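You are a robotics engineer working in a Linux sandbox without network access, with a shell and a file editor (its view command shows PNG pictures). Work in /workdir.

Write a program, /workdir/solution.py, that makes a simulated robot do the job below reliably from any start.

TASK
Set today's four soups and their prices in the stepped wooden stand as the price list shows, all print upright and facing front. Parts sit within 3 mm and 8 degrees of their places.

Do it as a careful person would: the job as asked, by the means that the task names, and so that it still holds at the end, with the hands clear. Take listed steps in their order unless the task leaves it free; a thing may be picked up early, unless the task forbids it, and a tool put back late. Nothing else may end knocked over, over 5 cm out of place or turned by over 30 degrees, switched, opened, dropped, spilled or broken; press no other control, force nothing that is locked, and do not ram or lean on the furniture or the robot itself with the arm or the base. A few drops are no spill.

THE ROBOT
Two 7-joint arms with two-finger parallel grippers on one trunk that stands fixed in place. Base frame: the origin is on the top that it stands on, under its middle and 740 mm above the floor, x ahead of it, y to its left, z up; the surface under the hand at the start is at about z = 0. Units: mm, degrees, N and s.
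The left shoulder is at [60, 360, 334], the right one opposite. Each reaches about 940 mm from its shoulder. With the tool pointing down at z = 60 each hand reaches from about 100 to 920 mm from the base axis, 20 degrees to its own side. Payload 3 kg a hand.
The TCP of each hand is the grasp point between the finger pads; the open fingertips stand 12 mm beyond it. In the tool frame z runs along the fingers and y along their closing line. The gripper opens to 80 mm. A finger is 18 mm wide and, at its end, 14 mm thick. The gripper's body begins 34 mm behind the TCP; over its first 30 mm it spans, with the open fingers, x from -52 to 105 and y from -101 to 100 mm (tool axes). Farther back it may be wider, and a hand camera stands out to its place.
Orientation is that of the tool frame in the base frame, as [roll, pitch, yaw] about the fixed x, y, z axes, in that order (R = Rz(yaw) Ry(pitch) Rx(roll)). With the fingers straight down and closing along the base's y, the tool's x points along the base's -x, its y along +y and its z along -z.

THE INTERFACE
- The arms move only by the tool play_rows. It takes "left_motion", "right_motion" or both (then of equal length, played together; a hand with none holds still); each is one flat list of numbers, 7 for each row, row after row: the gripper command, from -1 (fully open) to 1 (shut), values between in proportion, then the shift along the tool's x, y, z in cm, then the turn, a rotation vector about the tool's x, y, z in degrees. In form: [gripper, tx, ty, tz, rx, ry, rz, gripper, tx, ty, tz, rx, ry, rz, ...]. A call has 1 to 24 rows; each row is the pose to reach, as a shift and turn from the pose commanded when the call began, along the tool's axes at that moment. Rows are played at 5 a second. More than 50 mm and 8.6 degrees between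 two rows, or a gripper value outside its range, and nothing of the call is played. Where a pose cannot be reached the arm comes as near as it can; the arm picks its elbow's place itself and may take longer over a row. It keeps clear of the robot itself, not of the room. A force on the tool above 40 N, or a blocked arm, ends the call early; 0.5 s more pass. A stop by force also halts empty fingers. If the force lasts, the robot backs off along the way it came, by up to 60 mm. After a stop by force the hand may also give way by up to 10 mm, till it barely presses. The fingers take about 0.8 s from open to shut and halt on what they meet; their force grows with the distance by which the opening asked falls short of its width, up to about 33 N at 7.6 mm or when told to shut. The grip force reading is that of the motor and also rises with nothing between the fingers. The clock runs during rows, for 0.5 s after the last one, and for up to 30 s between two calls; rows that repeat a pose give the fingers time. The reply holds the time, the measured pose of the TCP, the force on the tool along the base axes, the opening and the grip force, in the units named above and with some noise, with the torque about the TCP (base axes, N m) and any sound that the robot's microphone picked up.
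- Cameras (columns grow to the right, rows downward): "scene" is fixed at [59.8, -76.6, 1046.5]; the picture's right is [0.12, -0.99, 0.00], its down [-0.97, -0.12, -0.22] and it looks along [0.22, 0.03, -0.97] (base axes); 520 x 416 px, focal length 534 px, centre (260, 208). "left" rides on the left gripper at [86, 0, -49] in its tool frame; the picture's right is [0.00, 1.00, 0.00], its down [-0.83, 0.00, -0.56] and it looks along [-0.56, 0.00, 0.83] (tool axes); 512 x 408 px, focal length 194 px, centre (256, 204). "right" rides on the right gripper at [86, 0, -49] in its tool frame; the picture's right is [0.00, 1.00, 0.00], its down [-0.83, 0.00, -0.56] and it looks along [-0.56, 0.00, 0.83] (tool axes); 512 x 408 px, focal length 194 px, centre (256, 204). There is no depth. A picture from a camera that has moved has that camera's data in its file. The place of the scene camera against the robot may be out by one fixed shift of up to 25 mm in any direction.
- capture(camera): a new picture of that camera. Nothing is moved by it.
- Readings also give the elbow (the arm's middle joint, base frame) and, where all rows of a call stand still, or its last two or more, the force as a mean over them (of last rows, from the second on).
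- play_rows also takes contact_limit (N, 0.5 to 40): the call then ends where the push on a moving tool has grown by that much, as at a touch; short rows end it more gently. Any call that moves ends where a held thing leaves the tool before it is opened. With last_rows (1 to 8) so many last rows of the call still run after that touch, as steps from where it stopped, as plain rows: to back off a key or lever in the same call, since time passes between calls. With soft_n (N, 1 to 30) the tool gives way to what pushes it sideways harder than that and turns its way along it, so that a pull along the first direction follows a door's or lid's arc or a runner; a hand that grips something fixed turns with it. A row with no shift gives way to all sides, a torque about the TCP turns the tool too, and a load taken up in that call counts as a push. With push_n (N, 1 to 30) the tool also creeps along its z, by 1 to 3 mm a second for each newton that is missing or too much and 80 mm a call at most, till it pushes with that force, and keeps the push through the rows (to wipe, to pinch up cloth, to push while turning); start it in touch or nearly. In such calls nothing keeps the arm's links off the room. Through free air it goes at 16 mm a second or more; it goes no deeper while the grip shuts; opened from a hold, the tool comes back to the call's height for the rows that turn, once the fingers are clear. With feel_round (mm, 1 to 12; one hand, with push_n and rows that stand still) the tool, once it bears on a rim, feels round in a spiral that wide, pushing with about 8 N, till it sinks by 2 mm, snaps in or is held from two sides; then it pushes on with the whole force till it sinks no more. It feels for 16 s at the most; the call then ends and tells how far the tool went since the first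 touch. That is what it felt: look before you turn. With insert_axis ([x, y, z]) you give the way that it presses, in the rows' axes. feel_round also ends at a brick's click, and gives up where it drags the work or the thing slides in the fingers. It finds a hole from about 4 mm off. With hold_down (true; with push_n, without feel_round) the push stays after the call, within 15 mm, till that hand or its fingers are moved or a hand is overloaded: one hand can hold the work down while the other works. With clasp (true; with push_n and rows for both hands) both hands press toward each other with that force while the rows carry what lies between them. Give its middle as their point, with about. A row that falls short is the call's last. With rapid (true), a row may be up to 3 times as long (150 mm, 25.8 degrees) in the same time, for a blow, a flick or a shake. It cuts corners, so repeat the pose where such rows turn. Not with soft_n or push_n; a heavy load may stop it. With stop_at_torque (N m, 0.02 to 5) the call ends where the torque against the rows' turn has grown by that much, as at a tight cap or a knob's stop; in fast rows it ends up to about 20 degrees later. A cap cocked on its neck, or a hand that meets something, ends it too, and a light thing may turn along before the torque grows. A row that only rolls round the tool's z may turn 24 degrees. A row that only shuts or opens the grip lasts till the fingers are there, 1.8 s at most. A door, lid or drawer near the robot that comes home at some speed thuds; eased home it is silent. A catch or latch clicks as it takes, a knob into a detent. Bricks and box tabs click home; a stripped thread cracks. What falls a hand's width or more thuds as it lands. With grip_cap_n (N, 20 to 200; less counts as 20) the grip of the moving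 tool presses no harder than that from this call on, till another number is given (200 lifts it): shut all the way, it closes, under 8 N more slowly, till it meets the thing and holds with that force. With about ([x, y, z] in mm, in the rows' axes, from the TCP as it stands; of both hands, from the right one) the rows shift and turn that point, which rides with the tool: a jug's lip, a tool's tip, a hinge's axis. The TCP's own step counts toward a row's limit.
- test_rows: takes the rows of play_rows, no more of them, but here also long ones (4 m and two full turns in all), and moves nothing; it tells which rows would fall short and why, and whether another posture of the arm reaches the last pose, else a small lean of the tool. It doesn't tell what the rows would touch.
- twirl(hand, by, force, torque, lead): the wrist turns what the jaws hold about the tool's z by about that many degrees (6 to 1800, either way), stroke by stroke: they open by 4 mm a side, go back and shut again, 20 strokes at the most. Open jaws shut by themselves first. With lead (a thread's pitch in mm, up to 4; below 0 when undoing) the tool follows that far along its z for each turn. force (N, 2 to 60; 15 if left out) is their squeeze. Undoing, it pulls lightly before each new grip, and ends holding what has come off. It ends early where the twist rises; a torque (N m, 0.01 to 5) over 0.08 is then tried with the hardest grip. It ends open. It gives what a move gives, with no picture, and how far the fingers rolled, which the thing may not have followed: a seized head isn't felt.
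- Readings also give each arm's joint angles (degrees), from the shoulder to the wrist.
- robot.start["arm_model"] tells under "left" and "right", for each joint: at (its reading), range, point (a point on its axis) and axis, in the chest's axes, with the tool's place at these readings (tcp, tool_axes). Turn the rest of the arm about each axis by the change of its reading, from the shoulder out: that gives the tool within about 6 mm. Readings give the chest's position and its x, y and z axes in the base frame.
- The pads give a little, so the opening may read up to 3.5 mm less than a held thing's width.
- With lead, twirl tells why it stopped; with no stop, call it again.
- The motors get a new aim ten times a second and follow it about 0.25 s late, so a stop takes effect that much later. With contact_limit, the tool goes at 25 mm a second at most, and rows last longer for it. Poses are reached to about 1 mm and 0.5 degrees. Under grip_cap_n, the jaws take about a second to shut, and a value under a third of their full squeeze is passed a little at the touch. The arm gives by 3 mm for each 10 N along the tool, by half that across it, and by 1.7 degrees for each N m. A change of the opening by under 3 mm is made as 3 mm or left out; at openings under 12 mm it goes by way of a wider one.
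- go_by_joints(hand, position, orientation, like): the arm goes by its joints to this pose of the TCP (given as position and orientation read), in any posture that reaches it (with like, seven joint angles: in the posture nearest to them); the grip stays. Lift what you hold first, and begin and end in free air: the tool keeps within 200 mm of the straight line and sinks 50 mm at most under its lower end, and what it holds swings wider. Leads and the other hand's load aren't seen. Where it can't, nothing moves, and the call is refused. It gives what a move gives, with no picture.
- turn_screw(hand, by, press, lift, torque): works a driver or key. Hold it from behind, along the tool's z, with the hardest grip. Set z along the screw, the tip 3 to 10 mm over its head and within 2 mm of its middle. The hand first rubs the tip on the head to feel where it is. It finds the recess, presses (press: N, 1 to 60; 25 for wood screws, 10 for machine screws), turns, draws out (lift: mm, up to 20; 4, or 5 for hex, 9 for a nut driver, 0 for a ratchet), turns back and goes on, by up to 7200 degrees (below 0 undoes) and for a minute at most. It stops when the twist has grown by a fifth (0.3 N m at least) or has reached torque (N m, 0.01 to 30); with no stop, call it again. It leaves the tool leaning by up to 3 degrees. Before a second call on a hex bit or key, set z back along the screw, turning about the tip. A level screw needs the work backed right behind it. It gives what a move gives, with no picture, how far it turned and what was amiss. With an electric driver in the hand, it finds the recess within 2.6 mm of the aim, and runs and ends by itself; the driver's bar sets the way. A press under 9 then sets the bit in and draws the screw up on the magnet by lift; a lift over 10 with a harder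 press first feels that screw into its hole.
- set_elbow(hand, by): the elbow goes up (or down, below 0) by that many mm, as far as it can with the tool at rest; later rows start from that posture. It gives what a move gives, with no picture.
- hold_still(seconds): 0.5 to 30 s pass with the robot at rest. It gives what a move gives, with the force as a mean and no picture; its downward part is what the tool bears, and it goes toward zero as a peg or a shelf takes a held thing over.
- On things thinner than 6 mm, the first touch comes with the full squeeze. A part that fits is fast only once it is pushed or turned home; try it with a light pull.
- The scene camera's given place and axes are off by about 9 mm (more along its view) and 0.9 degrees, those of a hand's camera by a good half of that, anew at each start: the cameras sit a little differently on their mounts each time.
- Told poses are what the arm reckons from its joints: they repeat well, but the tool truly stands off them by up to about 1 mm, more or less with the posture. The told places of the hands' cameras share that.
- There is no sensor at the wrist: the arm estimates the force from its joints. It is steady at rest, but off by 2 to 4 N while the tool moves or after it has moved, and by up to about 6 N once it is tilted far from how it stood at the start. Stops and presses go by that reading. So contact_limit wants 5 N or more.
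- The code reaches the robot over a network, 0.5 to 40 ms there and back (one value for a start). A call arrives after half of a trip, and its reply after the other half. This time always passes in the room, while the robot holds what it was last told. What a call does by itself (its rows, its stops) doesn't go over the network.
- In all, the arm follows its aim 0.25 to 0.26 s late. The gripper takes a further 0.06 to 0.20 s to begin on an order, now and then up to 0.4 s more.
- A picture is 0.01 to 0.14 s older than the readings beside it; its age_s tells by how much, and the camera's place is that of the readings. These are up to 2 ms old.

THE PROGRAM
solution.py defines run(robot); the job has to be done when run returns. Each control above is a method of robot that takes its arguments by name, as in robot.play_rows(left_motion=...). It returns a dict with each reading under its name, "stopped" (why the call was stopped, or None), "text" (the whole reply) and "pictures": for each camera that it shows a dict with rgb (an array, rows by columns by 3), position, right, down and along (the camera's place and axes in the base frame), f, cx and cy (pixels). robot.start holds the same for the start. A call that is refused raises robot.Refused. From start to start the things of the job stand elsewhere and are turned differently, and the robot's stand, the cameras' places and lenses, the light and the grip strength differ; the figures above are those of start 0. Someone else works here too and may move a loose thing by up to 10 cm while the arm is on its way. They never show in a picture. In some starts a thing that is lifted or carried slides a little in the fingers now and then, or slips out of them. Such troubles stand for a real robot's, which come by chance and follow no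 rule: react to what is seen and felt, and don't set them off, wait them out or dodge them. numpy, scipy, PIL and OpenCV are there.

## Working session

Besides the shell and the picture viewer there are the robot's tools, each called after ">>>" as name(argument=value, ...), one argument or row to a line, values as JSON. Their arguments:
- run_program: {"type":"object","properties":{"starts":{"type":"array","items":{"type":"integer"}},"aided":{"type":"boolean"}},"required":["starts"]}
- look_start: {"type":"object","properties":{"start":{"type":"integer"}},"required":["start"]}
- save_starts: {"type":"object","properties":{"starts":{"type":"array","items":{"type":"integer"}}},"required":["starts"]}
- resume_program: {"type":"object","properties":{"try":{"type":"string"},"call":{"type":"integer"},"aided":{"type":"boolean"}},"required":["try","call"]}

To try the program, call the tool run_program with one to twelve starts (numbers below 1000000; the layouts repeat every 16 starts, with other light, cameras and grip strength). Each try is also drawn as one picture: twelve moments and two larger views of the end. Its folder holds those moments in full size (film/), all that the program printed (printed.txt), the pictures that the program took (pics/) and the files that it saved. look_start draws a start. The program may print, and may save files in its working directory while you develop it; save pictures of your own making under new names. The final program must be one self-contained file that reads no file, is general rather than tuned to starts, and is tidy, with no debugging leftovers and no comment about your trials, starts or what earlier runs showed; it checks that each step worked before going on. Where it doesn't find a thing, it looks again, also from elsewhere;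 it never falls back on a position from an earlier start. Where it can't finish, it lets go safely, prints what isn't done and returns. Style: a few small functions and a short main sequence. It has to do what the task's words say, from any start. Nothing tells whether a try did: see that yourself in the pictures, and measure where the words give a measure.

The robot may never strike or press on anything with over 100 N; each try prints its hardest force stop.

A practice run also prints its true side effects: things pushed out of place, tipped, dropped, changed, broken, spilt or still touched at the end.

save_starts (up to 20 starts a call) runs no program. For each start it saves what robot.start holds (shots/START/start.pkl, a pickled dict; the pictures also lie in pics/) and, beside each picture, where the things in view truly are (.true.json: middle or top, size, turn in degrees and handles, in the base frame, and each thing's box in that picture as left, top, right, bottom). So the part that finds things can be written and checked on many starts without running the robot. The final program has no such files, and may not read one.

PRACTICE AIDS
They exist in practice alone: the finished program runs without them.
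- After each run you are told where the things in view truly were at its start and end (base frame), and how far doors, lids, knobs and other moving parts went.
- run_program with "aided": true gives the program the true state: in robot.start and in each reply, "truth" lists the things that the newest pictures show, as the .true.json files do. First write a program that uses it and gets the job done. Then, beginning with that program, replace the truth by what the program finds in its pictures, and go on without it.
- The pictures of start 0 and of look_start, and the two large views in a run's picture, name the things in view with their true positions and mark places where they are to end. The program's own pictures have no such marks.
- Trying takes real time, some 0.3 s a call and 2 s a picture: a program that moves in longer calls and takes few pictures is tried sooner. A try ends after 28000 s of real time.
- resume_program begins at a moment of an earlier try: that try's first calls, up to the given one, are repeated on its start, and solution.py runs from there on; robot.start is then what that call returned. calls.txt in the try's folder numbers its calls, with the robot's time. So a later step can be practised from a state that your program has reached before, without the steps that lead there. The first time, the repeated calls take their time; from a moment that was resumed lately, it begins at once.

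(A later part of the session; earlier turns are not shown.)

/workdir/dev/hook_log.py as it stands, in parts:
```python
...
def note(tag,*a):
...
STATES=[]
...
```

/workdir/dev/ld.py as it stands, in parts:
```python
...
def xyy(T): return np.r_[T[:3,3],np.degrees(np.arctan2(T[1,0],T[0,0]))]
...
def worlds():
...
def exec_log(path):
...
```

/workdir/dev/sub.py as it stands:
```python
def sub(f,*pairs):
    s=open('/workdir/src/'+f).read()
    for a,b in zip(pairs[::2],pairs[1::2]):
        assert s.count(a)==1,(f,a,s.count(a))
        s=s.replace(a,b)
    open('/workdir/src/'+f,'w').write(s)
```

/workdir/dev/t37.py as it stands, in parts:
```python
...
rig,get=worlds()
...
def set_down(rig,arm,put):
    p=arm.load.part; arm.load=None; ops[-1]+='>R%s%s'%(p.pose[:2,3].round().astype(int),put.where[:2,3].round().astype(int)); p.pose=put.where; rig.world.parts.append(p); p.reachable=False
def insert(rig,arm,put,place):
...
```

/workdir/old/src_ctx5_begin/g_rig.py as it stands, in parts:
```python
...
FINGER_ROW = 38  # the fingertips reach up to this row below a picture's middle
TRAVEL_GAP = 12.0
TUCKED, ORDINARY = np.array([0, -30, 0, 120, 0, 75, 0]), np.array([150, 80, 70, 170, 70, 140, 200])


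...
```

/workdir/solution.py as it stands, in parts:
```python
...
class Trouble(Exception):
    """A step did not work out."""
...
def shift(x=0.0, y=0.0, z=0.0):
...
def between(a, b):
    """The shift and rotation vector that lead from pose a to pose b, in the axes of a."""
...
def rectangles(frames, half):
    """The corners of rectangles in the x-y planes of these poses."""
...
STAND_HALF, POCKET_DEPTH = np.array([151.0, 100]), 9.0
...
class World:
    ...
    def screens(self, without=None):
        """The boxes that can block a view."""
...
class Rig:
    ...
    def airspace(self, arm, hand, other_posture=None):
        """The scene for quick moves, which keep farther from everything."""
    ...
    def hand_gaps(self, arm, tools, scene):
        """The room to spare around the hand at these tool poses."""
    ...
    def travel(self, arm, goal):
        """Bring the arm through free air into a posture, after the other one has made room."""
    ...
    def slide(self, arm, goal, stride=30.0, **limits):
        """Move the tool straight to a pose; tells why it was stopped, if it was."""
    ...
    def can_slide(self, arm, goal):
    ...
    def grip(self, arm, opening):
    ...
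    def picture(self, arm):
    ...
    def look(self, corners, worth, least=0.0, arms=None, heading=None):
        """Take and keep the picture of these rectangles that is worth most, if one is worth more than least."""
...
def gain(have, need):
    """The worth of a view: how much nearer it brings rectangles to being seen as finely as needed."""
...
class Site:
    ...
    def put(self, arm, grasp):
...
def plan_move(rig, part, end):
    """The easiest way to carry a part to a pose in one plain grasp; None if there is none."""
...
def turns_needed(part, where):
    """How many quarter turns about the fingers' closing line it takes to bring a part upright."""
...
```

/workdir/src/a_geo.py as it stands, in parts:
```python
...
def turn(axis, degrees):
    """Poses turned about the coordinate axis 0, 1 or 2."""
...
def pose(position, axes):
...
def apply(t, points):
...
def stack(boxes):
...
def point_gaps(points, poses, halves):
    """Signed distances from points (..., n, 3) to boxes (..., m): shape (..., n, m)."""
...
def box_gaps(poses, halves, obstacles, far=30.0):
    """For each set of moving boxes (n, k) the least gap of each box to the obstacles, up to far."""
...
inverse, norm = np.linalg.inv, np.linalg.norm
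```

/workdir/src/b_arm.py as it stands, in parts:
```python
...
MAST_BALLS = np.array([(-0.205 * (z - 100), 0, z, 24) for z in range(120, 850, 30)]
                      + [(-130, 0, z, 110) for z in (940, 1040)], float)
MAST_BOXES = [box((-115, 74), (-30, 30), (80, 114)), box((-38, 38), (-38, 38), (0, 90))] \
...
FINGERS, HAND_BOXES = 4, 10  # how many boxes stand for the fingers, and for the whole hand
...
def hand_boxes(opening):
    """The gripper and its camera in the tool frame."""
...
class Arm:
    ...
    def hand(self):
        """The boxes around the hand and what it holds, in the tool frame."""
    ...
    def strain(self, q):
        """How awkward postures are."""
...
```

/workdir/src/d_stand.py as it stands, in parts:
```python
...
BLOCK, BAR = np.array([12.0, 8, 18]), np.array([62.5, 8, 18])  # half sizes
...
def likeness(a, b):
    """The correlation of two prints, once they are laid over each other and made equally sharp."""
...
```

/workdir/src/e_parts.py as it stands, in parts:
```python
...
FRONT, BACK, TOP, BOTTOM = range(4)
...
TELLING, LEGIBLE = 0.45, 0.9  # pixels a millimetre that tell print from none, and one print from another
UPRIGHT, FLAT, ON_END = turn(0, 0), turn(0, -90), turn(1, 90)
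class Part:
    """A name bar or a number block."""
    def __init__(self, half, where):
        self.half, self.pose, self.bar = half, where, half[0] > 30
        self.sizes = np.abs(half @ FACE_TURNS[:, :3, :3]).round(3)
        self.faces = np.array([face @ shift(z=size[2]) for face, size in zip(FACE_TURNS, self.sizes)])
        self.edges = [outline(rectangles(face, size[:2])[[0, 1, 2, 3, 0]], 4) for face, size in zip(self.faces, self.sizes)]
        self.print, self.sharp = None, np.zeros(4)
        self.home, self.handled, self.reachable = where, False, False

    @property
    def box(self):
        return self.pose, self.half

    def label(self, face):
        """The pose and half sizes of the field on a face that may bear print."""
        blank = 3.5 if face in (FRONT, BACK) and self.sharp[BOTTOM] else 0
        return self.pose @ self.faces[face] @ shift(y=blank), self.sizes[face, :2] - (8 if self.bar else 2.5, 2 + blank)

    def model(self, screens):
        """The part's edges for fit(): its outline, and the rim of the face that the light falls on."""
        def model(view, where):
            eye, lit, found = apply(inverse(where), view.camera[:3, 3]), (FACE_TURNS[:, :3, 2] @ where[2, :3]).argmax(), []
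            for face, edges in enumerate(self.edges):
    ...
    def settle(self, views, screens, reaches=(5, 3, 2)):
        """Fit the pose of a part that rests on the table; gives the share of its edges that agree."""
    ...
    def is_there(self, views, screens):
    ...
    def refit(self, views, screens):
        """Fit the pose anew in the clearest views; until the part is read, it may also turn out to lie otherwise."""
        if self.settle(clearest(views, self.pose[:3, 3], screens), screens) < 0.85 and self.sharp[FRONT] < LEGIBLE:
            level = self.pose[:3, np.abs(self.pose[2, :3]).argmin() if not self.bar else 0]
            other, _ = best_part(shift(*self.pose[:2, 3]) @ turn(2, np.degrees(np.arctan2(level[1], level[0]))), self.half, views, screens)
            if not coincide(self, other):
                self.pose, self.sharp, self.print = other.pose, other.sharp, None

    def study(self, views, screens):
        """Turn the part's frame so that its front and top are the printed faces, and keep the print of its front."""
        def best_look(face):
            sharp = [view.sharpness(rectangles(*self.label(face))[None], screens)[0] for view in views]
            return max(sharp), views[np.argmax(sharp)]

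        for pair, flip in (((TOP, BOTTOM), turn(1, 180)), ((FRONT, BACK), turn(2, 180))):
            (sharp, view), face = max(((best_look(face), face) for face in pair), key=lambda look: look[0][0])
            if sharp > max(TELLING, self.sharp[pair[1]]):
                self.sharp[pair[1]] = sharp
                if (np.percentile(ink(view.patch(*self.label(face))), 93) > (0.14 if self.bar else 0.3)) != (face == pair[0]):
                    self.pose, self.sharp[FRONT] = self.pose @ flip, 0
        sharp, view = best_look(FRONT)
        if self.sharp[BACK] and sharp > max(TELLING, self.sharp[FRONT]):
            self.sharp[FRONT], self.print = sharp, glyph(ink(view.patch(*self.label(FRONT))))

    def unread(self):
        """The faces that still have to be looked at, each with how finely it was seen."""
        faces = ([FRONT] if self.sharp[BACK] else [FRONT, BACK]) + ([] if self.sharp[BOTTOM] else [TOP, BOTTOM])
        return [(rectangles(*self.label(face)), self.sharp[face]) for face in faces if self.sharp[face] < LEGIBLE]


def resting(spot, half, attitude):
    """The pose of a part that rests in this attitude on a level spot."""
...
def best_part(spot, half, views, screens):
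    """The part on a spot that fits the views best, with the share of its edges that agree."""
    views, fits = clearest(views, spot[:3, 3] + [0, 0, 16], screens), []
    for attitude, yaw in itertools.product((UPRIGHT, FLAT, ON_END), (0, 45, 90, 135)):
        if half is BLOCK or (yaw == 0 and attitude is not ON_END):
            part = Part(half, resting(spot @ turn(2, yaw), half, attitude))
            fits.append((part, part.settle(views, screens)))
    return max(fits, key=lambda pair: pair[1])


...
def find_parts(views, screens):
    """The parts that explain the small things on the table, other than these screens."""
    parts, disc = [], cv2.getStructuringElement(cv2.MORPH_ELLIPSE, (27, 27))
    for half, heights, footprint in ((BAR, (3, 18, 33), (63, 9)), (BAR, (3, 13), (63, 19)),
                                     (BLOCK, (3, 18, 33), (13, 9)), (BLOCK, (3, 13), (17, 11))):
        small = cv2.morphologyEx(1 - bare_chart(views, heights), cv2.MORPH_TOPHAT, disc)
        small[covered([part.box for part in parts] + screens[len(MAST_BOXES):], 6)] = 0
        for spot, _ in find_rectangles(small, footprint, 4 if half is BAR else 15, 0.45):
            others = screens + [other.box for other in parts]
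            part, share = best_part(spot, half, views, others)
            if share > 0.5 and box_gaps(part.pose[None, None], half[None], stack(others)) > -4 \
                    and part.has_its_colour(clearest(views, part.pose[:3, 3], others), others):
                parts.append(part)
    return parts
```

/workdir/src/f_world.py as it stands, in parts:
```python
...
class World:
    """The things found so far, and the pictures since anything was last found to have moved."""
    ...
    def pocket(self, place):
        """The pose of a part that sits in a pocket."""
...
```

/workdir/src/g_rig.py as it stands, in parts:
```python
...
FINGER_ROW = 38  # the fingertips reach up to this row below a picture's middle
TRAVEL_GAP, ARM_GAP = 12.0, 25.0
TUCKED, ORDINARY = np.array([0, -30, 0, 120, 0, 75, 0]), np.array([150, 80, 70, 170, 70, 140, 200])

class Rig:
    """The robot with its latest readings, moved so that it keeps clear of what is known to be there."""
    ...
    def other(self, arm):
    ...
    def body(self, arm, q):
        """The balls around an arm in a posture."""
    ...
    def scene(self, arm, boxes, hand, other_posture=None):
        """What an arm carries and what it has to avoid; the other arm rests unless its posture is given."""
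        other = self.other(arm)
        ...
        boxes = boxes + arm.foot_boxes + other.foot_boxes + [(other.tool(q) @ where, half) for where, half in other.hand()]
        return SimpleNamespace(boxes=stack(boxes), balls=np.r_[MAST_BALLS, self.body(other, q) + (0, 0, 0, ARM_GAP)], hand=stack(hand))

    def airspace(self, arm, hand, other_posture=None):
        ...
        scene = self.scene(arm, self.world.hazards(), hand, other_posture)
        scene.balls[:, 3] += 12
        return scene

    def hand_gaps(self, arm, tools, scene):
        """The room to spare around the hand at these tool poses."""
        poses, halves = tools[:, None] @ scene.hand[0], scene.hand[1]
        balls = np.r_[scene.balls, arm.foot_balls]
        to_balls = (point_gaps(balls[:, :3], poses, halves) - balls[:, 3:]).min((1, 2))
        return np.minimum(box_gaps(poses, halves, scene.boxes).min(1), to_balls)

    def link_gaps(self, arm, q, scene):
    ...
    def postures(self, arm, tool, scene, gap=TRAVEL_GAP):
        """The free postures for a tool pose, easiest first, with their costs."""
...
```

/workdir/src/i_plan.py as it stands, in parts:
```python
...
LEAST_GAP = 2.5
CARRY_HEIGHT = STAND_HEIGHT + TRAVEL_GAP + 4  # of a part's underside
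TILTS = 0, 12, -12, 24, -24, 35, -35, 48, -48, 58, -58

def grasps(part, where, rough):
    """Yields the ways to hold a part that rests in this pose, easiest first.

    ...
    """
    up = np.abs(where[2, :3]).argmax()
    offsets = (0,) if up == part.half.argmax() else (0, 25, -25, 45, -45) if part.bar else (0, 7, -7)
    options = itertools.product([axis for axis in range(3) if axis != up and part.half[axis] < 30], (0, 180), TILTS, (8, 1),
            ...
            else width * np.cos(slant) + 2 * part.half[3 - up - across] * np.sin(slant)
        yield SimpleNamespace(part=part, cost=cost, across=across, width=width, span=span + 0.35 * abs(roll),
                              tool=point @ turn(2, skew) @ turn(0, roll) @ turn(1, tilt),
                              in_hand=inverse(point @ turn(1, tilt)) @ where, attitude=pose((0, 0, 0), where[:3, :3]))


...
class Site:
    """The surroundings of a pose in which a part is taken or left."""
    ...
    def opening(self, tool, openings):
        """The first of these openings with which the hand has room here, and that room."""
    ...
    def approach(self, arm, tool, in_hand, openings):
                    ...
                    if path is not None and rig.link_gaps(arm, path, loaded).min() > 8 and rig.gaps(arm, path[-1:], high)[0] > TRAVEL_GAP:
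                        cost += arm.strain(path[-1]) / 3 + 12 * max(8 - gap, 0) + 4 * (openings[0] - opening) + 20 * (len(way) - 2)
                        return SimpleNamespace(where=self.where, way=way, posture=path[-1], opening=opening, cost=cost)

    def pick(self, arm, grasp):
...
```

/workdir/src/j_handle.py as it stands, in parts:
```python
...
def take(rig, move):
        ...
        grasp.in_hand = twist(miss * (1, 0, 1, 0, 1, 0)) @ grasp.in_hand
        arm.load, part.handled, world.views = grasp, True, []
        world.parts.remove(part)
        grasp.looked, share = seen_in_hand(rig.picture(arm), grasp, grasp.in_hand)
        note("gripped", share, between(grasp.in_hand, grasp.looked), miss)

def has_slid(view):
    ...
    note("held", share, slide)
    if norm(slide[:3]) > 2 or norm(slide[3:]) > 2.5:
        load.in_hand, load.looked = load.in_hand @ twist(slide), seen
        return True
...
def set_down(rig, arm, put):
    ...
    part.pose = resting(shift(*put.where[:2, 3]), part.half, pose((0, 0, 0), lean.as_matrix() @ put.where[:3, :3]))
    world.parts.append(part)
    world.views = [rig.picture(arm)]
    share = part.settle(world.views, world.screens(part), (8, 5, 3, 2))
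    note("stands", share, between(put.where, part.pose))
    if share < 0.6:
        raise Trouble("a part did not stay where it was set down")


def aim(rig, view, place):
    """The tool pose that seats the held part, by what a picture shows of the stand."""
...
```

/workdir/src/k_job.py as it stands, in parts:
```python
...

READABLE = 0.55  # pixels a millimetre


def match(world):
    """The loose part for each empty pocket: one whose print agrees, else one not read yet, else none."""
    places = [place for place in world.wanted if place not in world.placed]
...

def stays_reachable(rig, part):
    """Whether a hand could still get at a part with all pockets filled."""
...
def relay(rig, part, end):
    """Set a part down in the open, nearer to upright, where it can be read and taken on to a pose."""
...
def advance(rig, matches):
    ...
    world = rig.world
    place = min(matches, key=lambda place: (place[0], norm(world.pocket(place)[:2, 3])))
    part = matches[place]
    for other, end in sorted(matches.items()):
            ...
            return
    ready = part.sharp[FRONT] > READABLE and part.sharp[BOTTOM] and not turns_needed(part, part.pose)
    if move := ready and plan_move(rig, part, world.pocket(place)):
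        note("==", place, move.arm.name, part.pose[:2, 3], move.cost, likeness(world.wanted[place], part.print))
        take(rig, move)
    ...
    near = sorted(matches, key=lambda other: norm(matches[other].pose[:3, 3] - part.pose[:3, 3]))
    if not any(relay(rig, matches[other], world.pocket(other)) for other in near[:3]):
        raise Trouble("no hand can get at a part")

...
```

```bash
cd /workdir/dev; cat > t56.py <<'E'
from ld import *
start,D=pickle.load(open('/workdir/runs/024_start4/probe.pkl','rb'))
class R: pass
R.start=start; rig=Rig(R,World()); arm,other=rig.arms; P,H=stack(hand_boxes(30))
T=np.array([d[1] for d in D]); own=np.array([d[0] for d in D])>0
ok=np.array(['in reach' in d[2] or 'another posture' in d[2] for d in D])
b=np.r_[arm.foot_balls,rig.body(other,other.rest)]
G=(point_gaps(b[:,:3],T[:,None]@P,H)-b[:,3:]).min(1)   # n, boxes
g=G.min(1); gf=box_gaps(T[:,None]@P,H,stack(arm.foot_boxes+other.foot_boxes),99).min(1); gm=box_gaps(T[:,None]@P,H,stack(MAST_BOXES),99).min(1)
use=(gm>40)&(gf>0)
for o in (0,1):
    print('own',o,' '.join('%d:%d/%d'%(a,ok[k].sum(),k.sum()) for a in range(0,60,5) for k in [use&(own==o)&(g>=a)&(g<a+5)]))
    for bx in range(10):
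        k=use&(own==o)&(G.argmin(1)==bx)
        if k.sum()>8: print('  box',bx,k.sum(),'min ok gap %.0f'%g[k&ok].min(),'refused gaps pct',np.percentile(g[k&~ok],[50,90,100]) if (k&~ok).any() else '')
pickle.dump((T[use],own[use],ok[use],arm.shoulder,other.shoulder),open('probe2.pkl','wb'))
E
python t56.py
```

```text
own 0 0:7/109 5:21/101 10:18/101 15:30/123 20:40/106 25:65/91 30:65/80 35:83/88 40:81/87 45:77/81 50:85/89 55:81/82
  box 4 248 min ok gap 20 refused gaps pct [14.53 24.72 45.42]
  box 5 108 min ok gap 16 refused gaps pct [13.21 30.47 34.86]
  box 6 94 min ok gap 21 refused gaps pct [16.28 24.92 52.95]
  box 8 227 min ok gap 1 refused gaps pct [16.41 26.99 53.83]
  box 9 448 min ok gap 2 refused gaps pct [10.9  28.71 58.79]
own 1 0:1/37 5:2/41 10:5/45 15:18/41 20:47/71 25:74/88 30:99/104 35:123/124 40:145/146 45:145/147 50:189/193 55:166/168
  box 0 28 min ok gap 28 refused gaps pct [30.69 53.11 54.68]
  box 1 16 min ok gap 27 refused gaps pct [46.25 56.45 56.54]
  box 4 517 min ok gap 12 refused gaps pct [13.62 23.36 34.27]
  box 5 176 min ok gap 17 refused gaps pct [ 5.05 21.58 25.58]
  box 8 374 min ok gap 3 refused gaps pct [10.93 25.23 28.21]
  box 9 86 min ok gap 22 refused gaps pct 
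```

```bash
cd /workdir/dev; cat > t57.py <<'E'
from ld import *
from scipy.optimize import minimize
T,own,ok,s0,s1=pickle.load(open('probe2.pkl','rb'))
T=T.copy(); T[:,:2,3]-=np.where(own[:,None],s0[:2],s1[:2])
def gap(x,T):
    h=np.array([(0,x[0],x[1],x[2]),(0,-x[0],x[1],x[2]),(0,0,x[3],x[4]),(x[5],0,x[6],x[7]),(0,0,x[8],x[9]),(0,0,x[10],x[11]),(0,x[22],x[23],x[24]),(0,-x[22],x[23],x[24])])
    b=np.array([(x[12],0,x[13],x[14]),(x[15],0,x[16],x[17]),(0,0,x[18],x[19]),(0,0,x[20],x[21]),(0,0,334,x[25])])
    p=apply(T,h[:,:3]); return (norm(p[:,:,None]-b[:,:3],axis=3)-h[:,3,None]-b[:,3]).min((1,2))
x0=np.array([70,-65,45,-70,50,85,-65,35,-150,60,-5,20, -60,30,110,0,30,90,130,80,220,80, 60,-110,45,85.])
best=None; rnd=np.random.default_rng(0)
for name,k in (('all',own|~own),('other',~own),('own',own)):
  best=None
  for tr in range(5):
    x=x0+rnd.normal(0,5*(tr>0),len(x0))
    for sc in (5,2.5):
        f=lambda x:np.minimum(np.logaddexp(0,-np.where(ok[k],1,-1)*gap(x,T[k])/sc),5).sum()+((x-x0)**2).sum()/3000
        x=minimize(f,x,method='L-BFGS-B',options=dict(maxiter=150,eps=1e-3)).x
    if best is None or f(x)<best[0]: best=f(x),x
  x=best[1]; g=gap(x,T)
  print(name,'%.0f'%best[0],'false ok',((g>0)&~ok&k).sum(),'false no',((g<=0)&ok&k).sum(),'of',k.sum(),x.round().astype(int).tolist(),flush=True)
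E
timeout 550 python t57.py
```

```text
all 441 false ok 97 false no 66 of 2343 [73, -58, 47, -57, 73, 85, -80, 40, -209, 49, -5, 15, -62, 21, 87, 3, 86, 81, 123, 89, 341, 127, 58, -127, 53, 87]
other 265 false ok 53 false no 37 of 1138 [79, -52, 42, -68, 68, 90, -75, 36, -184, 63, -1, 29, -55, 103, 106, -3, 28, 84, 112, 91, 337, 119, 59, -131, 55, 84]
own 131 false ok 32 false no 22 of 1205 [70, -57, 32, -70, 48, 96, -84, 19, -149, 59, -78, 75, -60, 24, 96, 6, 80, 95, 159, 103, 222, 75, 59, -113, 39, 82]
```

```bash
cd /workdir
python - <<'E'
import sys; sys.path.insert(0,'dev')
from sub import sub
sub('g_rig.py',
'''TRAVEL_GAP, ARM_GAP = 12.0, 25.0
''','''TRAVEL_GAP = 12.0
BODY_GAP = 14.0  # the robot keeps at least this far from itself
''',
'self.body(other, q) + (0, 0, 0, ARM_GAP)]','self.body(other, q) + (0, 0, 0, BODY_GAP)]',
'''        scene.balls[:, 3] += 12
''','''        scene.balls[:, 3] += 15
''',
'''        poses, halves = tools[:, None] @ scene.hand[0], scene.hand[1]
        balls = np.r_[scene.balls, arm.foot_balls]
        to_balls = (point_gaps(balls[:, :3], poses, halves) - balls[:, 3:]).min((1, 2))
        return np.minimum(box_gaps(poses, halves, scene.boxes).min(1), to_balls)
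''','''        return np.minimum(box_gaps(tools[:, None] @ scene.hand[0], scene.hand[1], scene.boxes).min(1), self.body_gaps(arm, tools, scene))

    def body_gaps(self, arm, tools, scene):
        """The room to spare between the hand at these tool poses and the rest of the robot."""
        balls = np.r_[scene.balls, arm.foot_balls + (0, 0, 0, BODY_GAP)]
        gaps = point_gaps(balls[:, :3], tools[:, None] @ scene.hand[0], scene.hand[1]) - balls[:, 3:]
        gaps[..., HAND_BOXES:] += BODY_GAP * (np.arange(len(balls)) >= len(MAST_BALLS))[:, None]
        return gaps.min((1, 2))
''')
sub('i_plan.py',
'''                        cost += arm.strain(path[-1]) / 3 + 12 * max(8 - gap, 0) + 4 * (openings[0] - opening) + 20 * (len(way) - 2)
''','''                        cost += arm.strain(path[-1]) / 3 + 12 * max(8 - gap, 0) + 4 * (openings[0] - opening) + 20 * (len(way) - 2)
                        cost += 15 * max(20 - rig.body_gaps(arm, tool[None], empty)[0], 0)
''',
'''(0, 25, -25, 45, -45) if part.bar''','''(0, 25, -25, 42, -42, 55, -55) if part.bar''',
'''        yield SimpleNamespace(part=part, cost=cost, across=across, width=width, span=span + 0.35 * abs(roll),
                              tool=point @ turn(2, skew) @ turn(0, roll) @ turn(1, tilt),
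                              in_hand=inverse(point @ turn(1, tilt)) @ where, attitude=pose((0, 0, 0), where[:3, :3]))
''','''        in_hand = inverse(point @ turn(1, tilt)) @ where
        if abs(tilt) < 20 or box_gaps(in_hand[None, None], part.half[None], PALM) > LEAST_GAP:
            yield SimpleNamespace(part=part, cost=cost, across=across, width=width, span=span + 0.35 * abs(roll), in_hand=in_hand,
                                  tool=point @ turn(2, skew) @ turn(0, roll) @ turn(1, tilt), attitude=pose((0, 0, 0), where[:3, :3]))
''',
'''TILTS = 0,''','''PALM = stack(hand_boxes(0)[FINGERS:])
TILTS = 0,''')
sub('k_job.py',
'''    place = min(matches, key=lambda place: (place[0], norm(world.pocket(place)[:2, 3])))
''','''    posts = np.array([(0, 0)] + [arm.shoulder[:2] for arm in rig.arms])
    place = min(matches, key=lambda place: (place[0], norm(world.pocket(place)[:2, 3] - posts, axis=1).min()))
''',
'''    if not any(relay(rig, matches[other], world.pocket(other)) for other in near[:3]):
''','''    near = near[:1] + [other for other in near[1:4] if not matches[other].handled]
    if not any(relay(rig, matches[other], world.pocket(other)) for other in near):
''')
E
cd dev; sed -i 's/p.reachable=False/p.reachable=False; p.handled=True/' t37.py
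(timeout 570 python t37.py 7 9 11 > /tmp/o1 2>&1 & timeout 570 python t37.py 13 15 6 0 > /tmp/o2 2>&1; wait; cat /tmp/o1 /tmp/o2 | grep -v '^    ' | cut -c1-520)
```

```text
7 102s 18 l86>04 r67>03 l108>02 r156>R[272 418][ 320 -385] l656>R[187 304][ 425 -245] r36>00 l86>R[ 89 -77][ 390 -175] r46>14 l21>R[ 139 -106][ 390 -175] l549>R[ 97 -17][ 180 -140] l110>13 r41>12 l87>10 l47>11 r90>24 r141>23 l78>20 r43>22 l230>34 l234>33 r193>30 r142>32 r134>31
9 23s 18 r497>R[210 204][ 425 -315] l209>04 r121>R[101  78][180 -70] l37>03 l84>02 l83>00 r92>14 l160>R[ 73 -77][ 180 -105] l69>13 r408>12 l78>11 r52>10 l83>R[193  60][180 -70] r113>24 l341>23 r152>22 l7>R[527 476][ 425 -315] r52>20 r106>34 r71>33 r83>R[280  -5][215 -70] r91>32 r54>R[486 -24][390 -70] r45>31 l86>R[234 541][ 250 -140] l95>30
11 119s 18 r188>R[215 291][390 385] r669>R[107 233][495 350] l36>00 l93>02 r76>R[ 272 -537][ 320 -560] r73>03 l54>04 l9>R[420 217][495 315] l35>10 r66>R[ 399 -424][ 425 -490] r34>11 r43>12 l48>13 r9>R[ 443 -154][ 390 -175] r37>14 l102>20 r39>R[ 506 -191][ 390 -175] r37>22 l89>R[  88 -162][ 285 -175] l57>23 l86>R[ 209 -213][ 215 -210] l88>24 r81>R[297 255][460 350] l74>30 l49>31 r33>32 l181>R[ 209 -396][ 215 -245] l106>33 r274>34
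13 92s 13 r98>04 r101>R[454 -14][ 460 -140] r58>03 l92>02 l240>00 r164>14 r112>13 r56>R[438  52][ 460 -140] r50>12 r82>11 l169>10 r120>24 r241>23 l91>R[126 -32][ 180 -105] r151>22 l105>20 l163>R[285 455][355 455] r12>R[437 -61][ 355 -105] l75>R[ 207 -283][ 215 -210] FAIL no hand can get at a part
15 38s 18 l434>R[478 263][ 250 -385] r170>R[506  17][ 425 -175] r302>R[121 224][ 390 -420] r77>00 l109>04 l94>03 l97>02 r248>10 l45>14 l47>13 r96>12 r101>R[121  73][ 180 -105] l65>11 l257>R[224 382][ 250 -385] l93>20 l101>24 r105>R[ 526 -164][ 460 -175] l46>23 r59>22 l89>30 l86>34 r52>33 l42>32 l45>31
6 23s 18 l338>00 l110>04 r55>03 r99>02 l346>10 r49>11 l140>R[116 -26][180   0] r88>14 r175>R[ 70 164][180   0] l63>13 l172>R[393   7][ 425 -140] r55>12 r86>R[147 186][ 390 -315] r80>20 l46>24 l99>22 l41>23 l163>R[285 455][ 320 -210] l62>30 l281>31 r102>32 l40>34 l39>33
0 37s 18 l224>R[  88 -214][ 215 -385] r107>R[461  15][ 425 -560] r558>R[ 112 -454][ 320 -525] l210>04 l161>03 r46>02 r88>00 r46>R[ 493 -247][ 425 -245] l169>14 r45>R[ 519 -344][ 460 -420] r86>13 l452>12 l114>11 r136>10 l107>24 l101>23 r123>22 r35>20 l141>34 l138>33 l62>32 l49>31 r49>30
```

```bash
cd /workdir/dev; cat > t58.py <<'E'
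from ld import *
import collections
rig,get=worlds(); w=get(13); w.clutter=[]
print(xyy(w.stand),[xyy(p.pose).round().tolist() for p in w.parts if p.pose[1,3]>150])
def why(site,arm,g,put):
    tool=site.where@inverse(g.in_hand) if put else g.tool; op,gap=site.opening(tool,[g.span+7])
    if gap<=LEAST_GAP: return 'room',0
    e=rig.scene(arm,site.obstacles,hand_boxes(op)); b=rig.body_gaps(arm,tool[None],e)[0]+BODY_GAP
    if b<=LEAST_GAP+BODY_GAP: return 'body',b
    if not len(arm.postures(tool)): return 'ik',b
    if not len(rig.postures(arm,tool,e,8)[0]): return 'links',b
    return ('OK' if (site.put if put else site.pick)(arm,g) else 'way'),b
def show(site,G,put):
    R=[(why(site,a,g,put),a.name,g) for g in G for a in rig.arms]
    print(collections.Counter((r[0][0],r[1]) for r in R))
    for r in sorted(R,key=lambda r:-r[0][1]-100*(r[0][0]=='OK'))[:8]: print('  ',r[0][0],'%.0f'%r[0][1],r[1],r[2].cost,r[2].across,r[2].tool[:3,3].round(),r[2].tool[:3,2],r[2].tool[:3,0])
p=min(w.parts,key=lambda p:norm(p.pose[:2,3]-(143,260))); print(xyy(p.pose))
w.parts=[p]
show(Site(rig,p,p.pose),list(grasps(p,p.pose,True)),False)
w.parts=[]; w.placed={pl:Part(BLOCK if pl[1] else BAR,None) for pl in w.wanted if pl[0]<3}
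p=Part(BLOCK,w.pocket((3,4))); show(Site(rig,p,p.pose),list(grasps(p,p.pose,False)),True)
E
timeout 550 python t58.py | cut -c1-250
```

```text
[291.84 179.28  -0.    93.63] [[429.0, 368.0, 18.0, 92.0], [371.0, 470.0, 18.0, 72.0], [487.0, 500.0, 18.0, -128.0], [211.0, 476.0, 18.0, -105.0], [285.0, 455.0, 18.0, -90.0], [143.0, 260.0, 18.0, -158.0]]
[ 143.23  260.36   18.   -157.56]
Counter({('room', 'right'): 2789, ('room', 'left'): 2789, ('body', 'right'): 291, ('body', 'left'): 291})
   room 0 right 0 1 [143. 260.  28.] [ 0.  0. -1.] [0.92 0.38 0.  ]
   room 0 left 0 1 [143. 260.  28.] [ 0.  0. -1.] [0.92 0.38 0.  ]
   room 0 right 0 1 [143. 260.  28.] [ 0.  0. -1.] [-0.92 -0.38  0.  ]
   room 0 left 0 1 [143. 260.  28.] [ 0.  0. -1.] [-0.92 -0.38  0.  ]
   room 0 right 24 1 [143. 260.  28.] [-0.19 -0.08 -0.98] [ 0.9   0.37 -0.21]
   room 0 left 24 1 [143. 260.  28.] [-0.19 -0.08 -0.98] [ 0.9   0.37 -0.21]
   room 0 right 24 1 [143. 260.  28.] [ 0.19  0.08 -0.98] [0.9  0.37 0.21]
   room 0 left 24 1 [143. 260.  28.] [ 0.19  0.08 -0.98] [0.9  0.37 0.21]
Counter({('body', 'right'): 56, ('body', 'left'): 56, ('OK', 'right'): 19, ('room', 'right'): 12, ('room', 'left'): 12, ('ik', 'left'): 10, ('OK', 'left'): 7, ('way', 'left'): 3, ('ik', 'right'): 1})
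   OK 77 right 212 0 [217. 303. 108.] [-0.85 -0.05 -0.53] [-0.53 -0.03  0.85]
   OK 77 left 212 0 [217. 303. 108.] [-0.85 -0.05 -0.53] [-0.53 -0.03  0.85]
   OK 76 right 166 0 [217. 303. 108.] [-0.57 -0.04 -0.82] [ 0.82  0.05 -0.57]
   OK 74 right 110 0 [217. 303. 101.] [-0.57 -0.04 -0.82] [ 0.82  0.05 -0.57]
   OK 69 right 144 0 [217. 303. 108.] [-0.41 -0.03 -0.91] [ 0.91  0.06 -0.41]
   OK 68 right 88 0 [217. 303. 101.] [-0.41 -0.03 -0.91] [ 0.91  0.06 -0.41]
   OK 62 right 136 0 [217. 303. 101.] [-0.74 -0.05 -0.67] [-0.67 -0.04  0.74]
   OK 62 left 136 0 [217. 303. 101.] [-0.74 -0.05 -0.67] [-0.67 -0.04  0.74]
```

```bash
cd /workdir/dev; cat > t59.py <<'E'
from ld import *
d,rig,w,view=exec_log('/workdir/runs/023_start5')
S=[s for s in d['states'] if s['n']==237][0]
bar,P,sh,pr=[p for p in S['parts'] if p[0] and p[1][2,3]<10][0]; print(sh,P[:3,:3])
ims=[]
for i in (229,236,237,240,241,242):
    v=view(i); ims.append(cv2.resize(v.raw[...,::-1],None,fx=.85,fy=.85))
cv2.imwrite('/tmp/a.png',np.vstack([np.hstack(ims[:3]),np.hstack(ims[3:])]))
for S in d['states'][-3:]:
    print(S['n'],[(p[1][:3,3].round().tolist(),p[2].round(1).tolist(), p[3] is not None and round(max(likeness(g,p[3]) for g in w.wanted.values()),2)) for p in S['parts'] if p[0]])
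E
python t59.py | cut -c1-400
```

```text
[0.   0.97 0.   0.97] [[ 0.57  0.   -0.82]
 [-0.82 -0.   -0.57]
 [-0.    1.    0.  ]]
237 [([529.0, 232.0, 18.0], [1.1, 1.1, 0.0, 1.3], np.float64(0.97)), ([335.0, 204.0, 18.0], [0.9, 0.9, 0.0, 0.9], np.float64(0.65)), ([256.0, 250.0, 8.0], [0.0, 1.0, 0.0, 1.0], False)]
263 [([529.0, 233.0, 18.0], [1.1, 1.1, 0.0, 1.3], np.float64(0.97)), ([335.0, 205.0, 18.0], [0.9, 0.9, 0.0, 0.9], np.float64(0.65))]
296 [([529.0, 233.0, 18.0], [1.1, 1.1, 0.0, 1.3], np.float64(0.97)), ([335.0, 205.0, 18.0], [0.9, 0.9, 0.0, 0.9], np.float64(0.65))]
```

View /tmp/a.png

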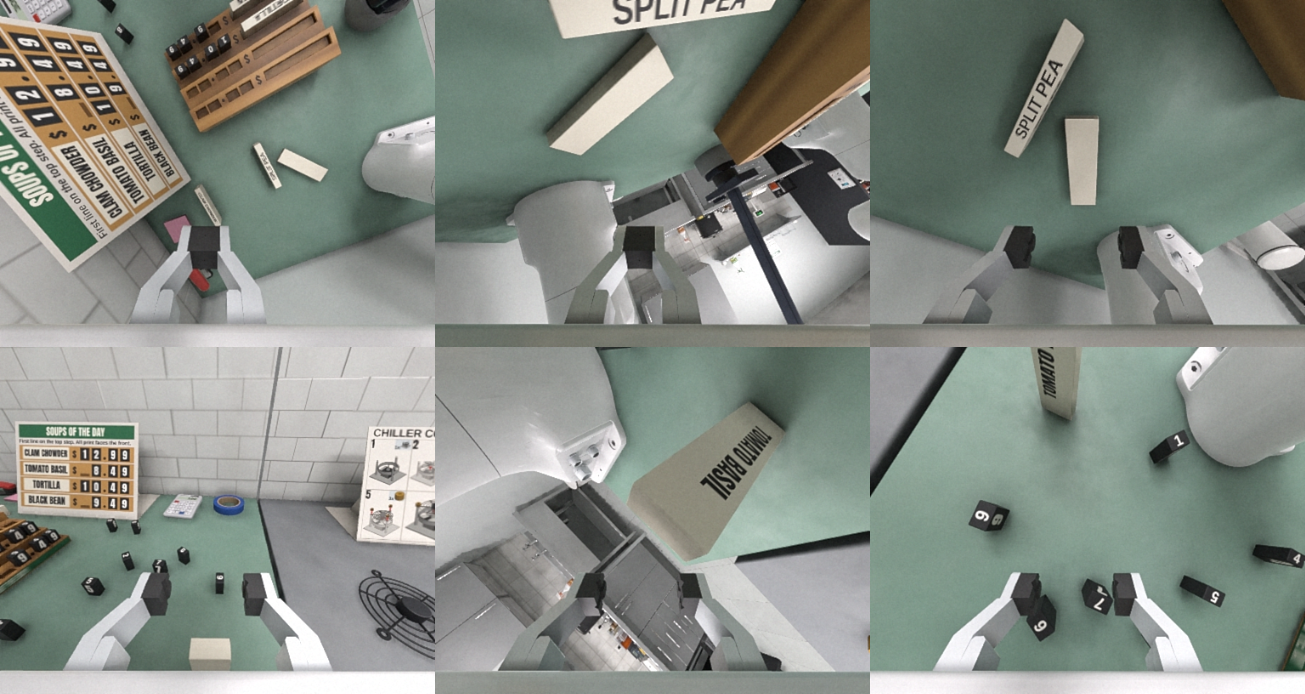

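```bash
cd /workdir/dev; cat > t60.py <<'E'
from ld import *
OUT=pickle.load(open('glyphs.pkl','rb')); R=[]
for r,bar,W,G in OUT:
    if bar:
        for sh,gs in G:
            sc=sorted(((likeness(W[k],gs[2]),k) for k in W if k[1]==0),reverse=True); R.append((sc[0][0],sc[1][0],sh,gs[2],W[sc[0][1]]))
R.sort(key=lambda r:r[0]); print([('%.2f/%.2f'%r[:2],round(r[2],1)) for r in R[:30]]); print(np.percentile([r[0] for r in R if r[0]>.73],[0,5,20,50]))
im=[np.hstack([r[3],r[4]])[::-1] for r in R[:30]]
cv2.imwrite('/tmp/a.png',cv2.resize(np.uint8(255*np.hstack([np.vstack(im[:15]),np.vstack(im[15:])]).clip(0,1)),None,fx=1.8,fy=1.8))
E
python t60.py | cut -c1-900
```

```text
[('0.62/0.61', np.float64(0.8)), ('0.65/0.63', np.float64(0.9)), ('0.65/0.57', np.float64(0.6)), ('0.66/0.63', np.float64(0.7)), ('0.66/0.63', np.float64(0.8)), ('0.66/0.65', np.float64(0.8)), ('0.67/0.62', np.float64(0.7)), ('0.68/0.65', np.float64(0.6)), ('0.68/0.64', np.float64(0.7)), ('0.69/0.65', np.float64(0.8)), ('0.72/0.67', np.float64(0.8)), ('0.75/0.63', np.float64(0.6)), ('0.77/0.54', np.float64(0.6)), ('0.89/0.62', np.float64(0.7)), ('0.90/0.65', np.float64(0.6)), ('0.91/0.66', np.float64(0.6)), ('0.92/0.63', np.float64(0.7)), ('0.92/0.61', np.float64(0.6)), ('0.92/0.61', np.float64(0.7)), ('0.92/0.64', np.float64(0.6)), ('0.92/0.66', np.float64(0.7)), ('0.92/0.62', np.float64(0.6)), ('0.93/0.63', np.float64(0.6)), ('0.93/0.64', np.float64(0.7)), ('0.93/0.61', np.float64(0.7)), ('0.93/0.66', np.float64(0.6)), ('0.94/0.63', np.float64(0.7)), ('0.94/0.69', np.float64(0.8)), ('0
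[0.75 0.89 0.92 0.97]
```

View /tmp/a.png

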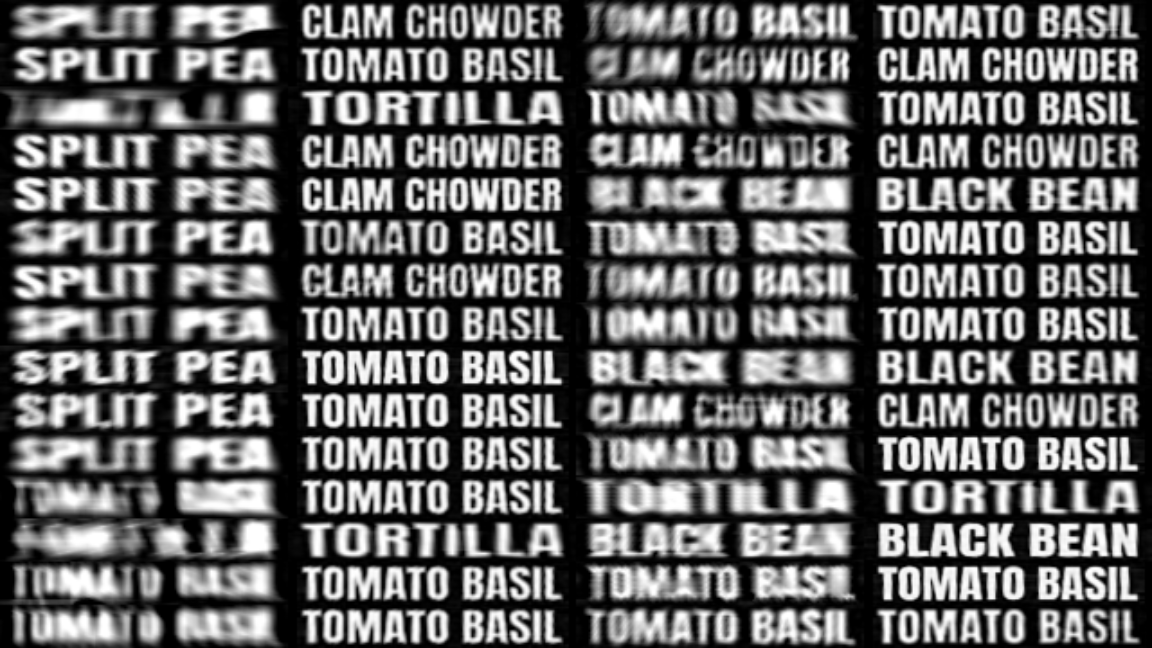

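```bash
cd /workdir; python - <<'E'
import sys; sys.path.insert(0,'dev')
from sub import sub
sub('e_parts.py',
'''        if self.sharp[BACK] and sharp > max(TELLING, self.sharp[FRONT]):
''','''        if self.upright and self.sharp[BACK] and sharp > max(TELLING, self.sharp[FRONT]):
''',
'''        faces = ([FRONT] if self.sharp[BACK] else [FRONT, BACK]) + ([] if self.sharp[BOTTOM] else [TOP, BOTTOM])
''','''        faces = ([FRONT] if self.sharp[BACK] else [FRONT, BACK]) * self.upright + ([] if self.sharp[BOTTOM] else [TOP, BOTTOM])
''',
'''    def label(self, face):
''','''    @property
    def upright(self):
        return bool(self.pose[2, 2] > 0.99)

    def label(self, face):
''',
'''        if half is BLOCK or (yaw == 0 and attitude is not ON_END):
            part = Part(half, resting(spot @ turn(2, yaw), half, attitude))
            fits.append((part, part.settle(views, screens)))
''','''        if half is BLOCK or yaw == 0:
            part = Part(half, resting(spot @ turn(2, yaw), half, attitude))
            fits.append((part, part.settle(views, screens)))
''',
'''    for half, heights, footprint in ((BAR, (3, 18, 33), (63, 9)), (BAR, (3, 13), (63, 19)),
''','''    for half, heights, footprint in ((BAR, (3, 18, 33), (63, 9)), (BAR, (3, 13), (63, 19)), (BAR, (3, 60, 110), (19, 9)),
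''',
'''            level = self.pose[:3, np.abs(self.pose[2, :3]).argmin() if not self.bar else 0]
''','''            level = self.pose[:3, 0 if abs(self.pose[2, 0]) < 0.5 else 2]
''')
sub('j_handle.py',
'''    if norm(slide[:3]) > 2 or norm(slide[3:]) > 2.5:
''','''    if False:
''',
'''    world.parts.append(part)
    world.views = [rig.picture(arm)]
    share = part.settle(world.views, world.screens(part), (8, 5, 3, 2))
    note("stands", share, between(put.where, part.pose))
    if share < 0.6:
        raise Trouble("a part did not stay where it was set down")
''','''    world.parts.append(part)
    world.views = []
    rig.look(rectangles(shift(*part.pose[:3, 3]), (part.half[0] + 10,) * 2)[None], gain([0], 0.9), arms=[arm])
    there = part.is_there(world.views, world.screens(part))
    part.refit(world.views, world.screens(part))
    note("stands", there, between(put.where, part.pose))
    if not there:
        raise Trouble("a part did not stay where it was set down")
''',
'''        arm.load, part.handled, world.views = grasp, True, []
''','''        arm.load, part.handled, world.views = grasp, True, []
        part.sharp *= part.upright
''')
s=open('src/k_job.py').read()
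a,b=s.index('READABLE ='),s.index('def stays_reachable')
s=s[:a]+'''def agreement(world, place, part):
    """Above 0 where a part is seen to stand upright and to bear the print that belongs in a pocket."""
    if not (part.upright and part.sharp[BOTTOM] and part.sharp[FRONT] > READABLE):
        return -0.01
    return likeness(world.wanted[place], part.print) - (0.8 if part.bar else 0.976)


def match(world):
    """The loose part for each empty pocket: one whose print agrees, else one not read well yet, else none."""
    places = [place for place in world.wanted if place not in world.placed]
    scores = np.c_[np.full((len(places), len(world.parts)), -9.0), np.full((len(places),) * 2, -1.0)]
    for (row, place), (column, part) in itertools.product(enumerate(places), enumerate(world.parts)):
        if part.bar == (place[1] == 0):
            score = agreement(world, place, part)
            scores[row, column] = score + 2 if score > 0 else score if part.sharp[FRONT] < 0.7 else -9
    return {places[row]: world.parts[column] for row, column in zip(*linear_sum_assignment(scores, maximize=True))
            if column < len(world.parts)}


'''+s[b:]
s=s.replace('''

def agreement''','''
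READABLE = 0.55  # pixels a millimetre


def agreement''',1)
open('src/k_job.py','w').write(s)
sub('k_job.py',
'''    ready = part.sharp[FRONT] > READABLE and part.sharp[BOTTOM] and not turns_needed(part, part.pose)
    if move := ready and plan_move(rig, part, world.pocket(place)):
''','''    if move := agreement(world, place, part) > 0 and plan_move(rig, part, world.pocket(place)):
''')
E
head -12 src/k_job.py
cat > dev/hook_drop.py <<'E'

_insert=insert; RND=np.random.default_rng(int(time.time()*1000)%100000); KEEP=RND.integers(2,15)
def insert(rig,arm,put,place):
    w=rig.world
    if len(w.placed)<KEEP: return _insert(rig,arm,put,place)
    part=arm.load.part; rig.travel(arm,put.posture); mode=RND.choice(['above','over','over'])
    if mode=='above': goal=shift(z=RND.uniform(12,put.way[-1][2,3]-put.way[0][2,3]))@put.way[0]
    else:
        p=apply(w.stand,[RND.uniform(-140,140),RND.uniform(-90,90),0]); t=rig.tool(arm); d=p[:2]-t[:2,3]; d*=min(1,90/norm(d))
        goal=shift(*d,RND.uniform(0,30))@t@turn(2,RND.uniform(-25,25))
        if rig.hand_gaps(arm,goal[None],rig.airspace(arm,arm.hand()))[0]<12: goal=t
    if rig.can_slide(arm,goal): rig.slide(arm,goal,contact_limit=8)
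    at=rig.tool(arm)@arm.load.in_hand; arm.load=None; rig.grip(arm,50); rig.slide(arm,put.way[-1])
    w.settled=False; w.views=[]; n=len(SHOTS)
    for h in range(0,360,90): rig.look(rectangles(w.stand @ shift(z=50), STAND_HALF + 15)[None], gain([0], 1.0), 0.1, [arm], h)
    note('drop',mode,part.bar,place,apply(inverse(w.stand),at[:3,3]),n,len(SHOTS)); del w.wanted[place]; w.views=[]
    STATES.append(dict(drop=mode,bar=part.bar,at=at,first=n,n=len(SHOTS),stand=w.stand,placed=list(w.placed),parts=[(p.bar,p.pose,p.sharp.copy(),p.print) for p in w.parts]))
    if sum('drop' in s for s in STATES)>=6: w.wanted={k:v for k,v in w.wanted.items() if k in w.placed}
E
cat src/*.py dev/hook_log.py dev/hook_drop.py > solution.py; python -c "import solution"; (for i in $(seq 60); do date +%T; top -bn1 | head -14 | tail -12; sleep 120; done > /tmp/top.log 2>&1 &)
```

```text
# ------------------------------------------------------------------ the job
READABLE = 0.55  # pixels a millimetre


def agreement(world, place, part):
    """Above 0 where a part is seen to stand upright and to bear the print that belongs in a pocket."""
    if not (part.upright and part.sharp[BOTTOM] and part.sharp[FRONT] > READABLE):
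        return -0.01
    return likeness(world.wanted[place], part.print) - (0.8 if part.bar else 0.976)
```

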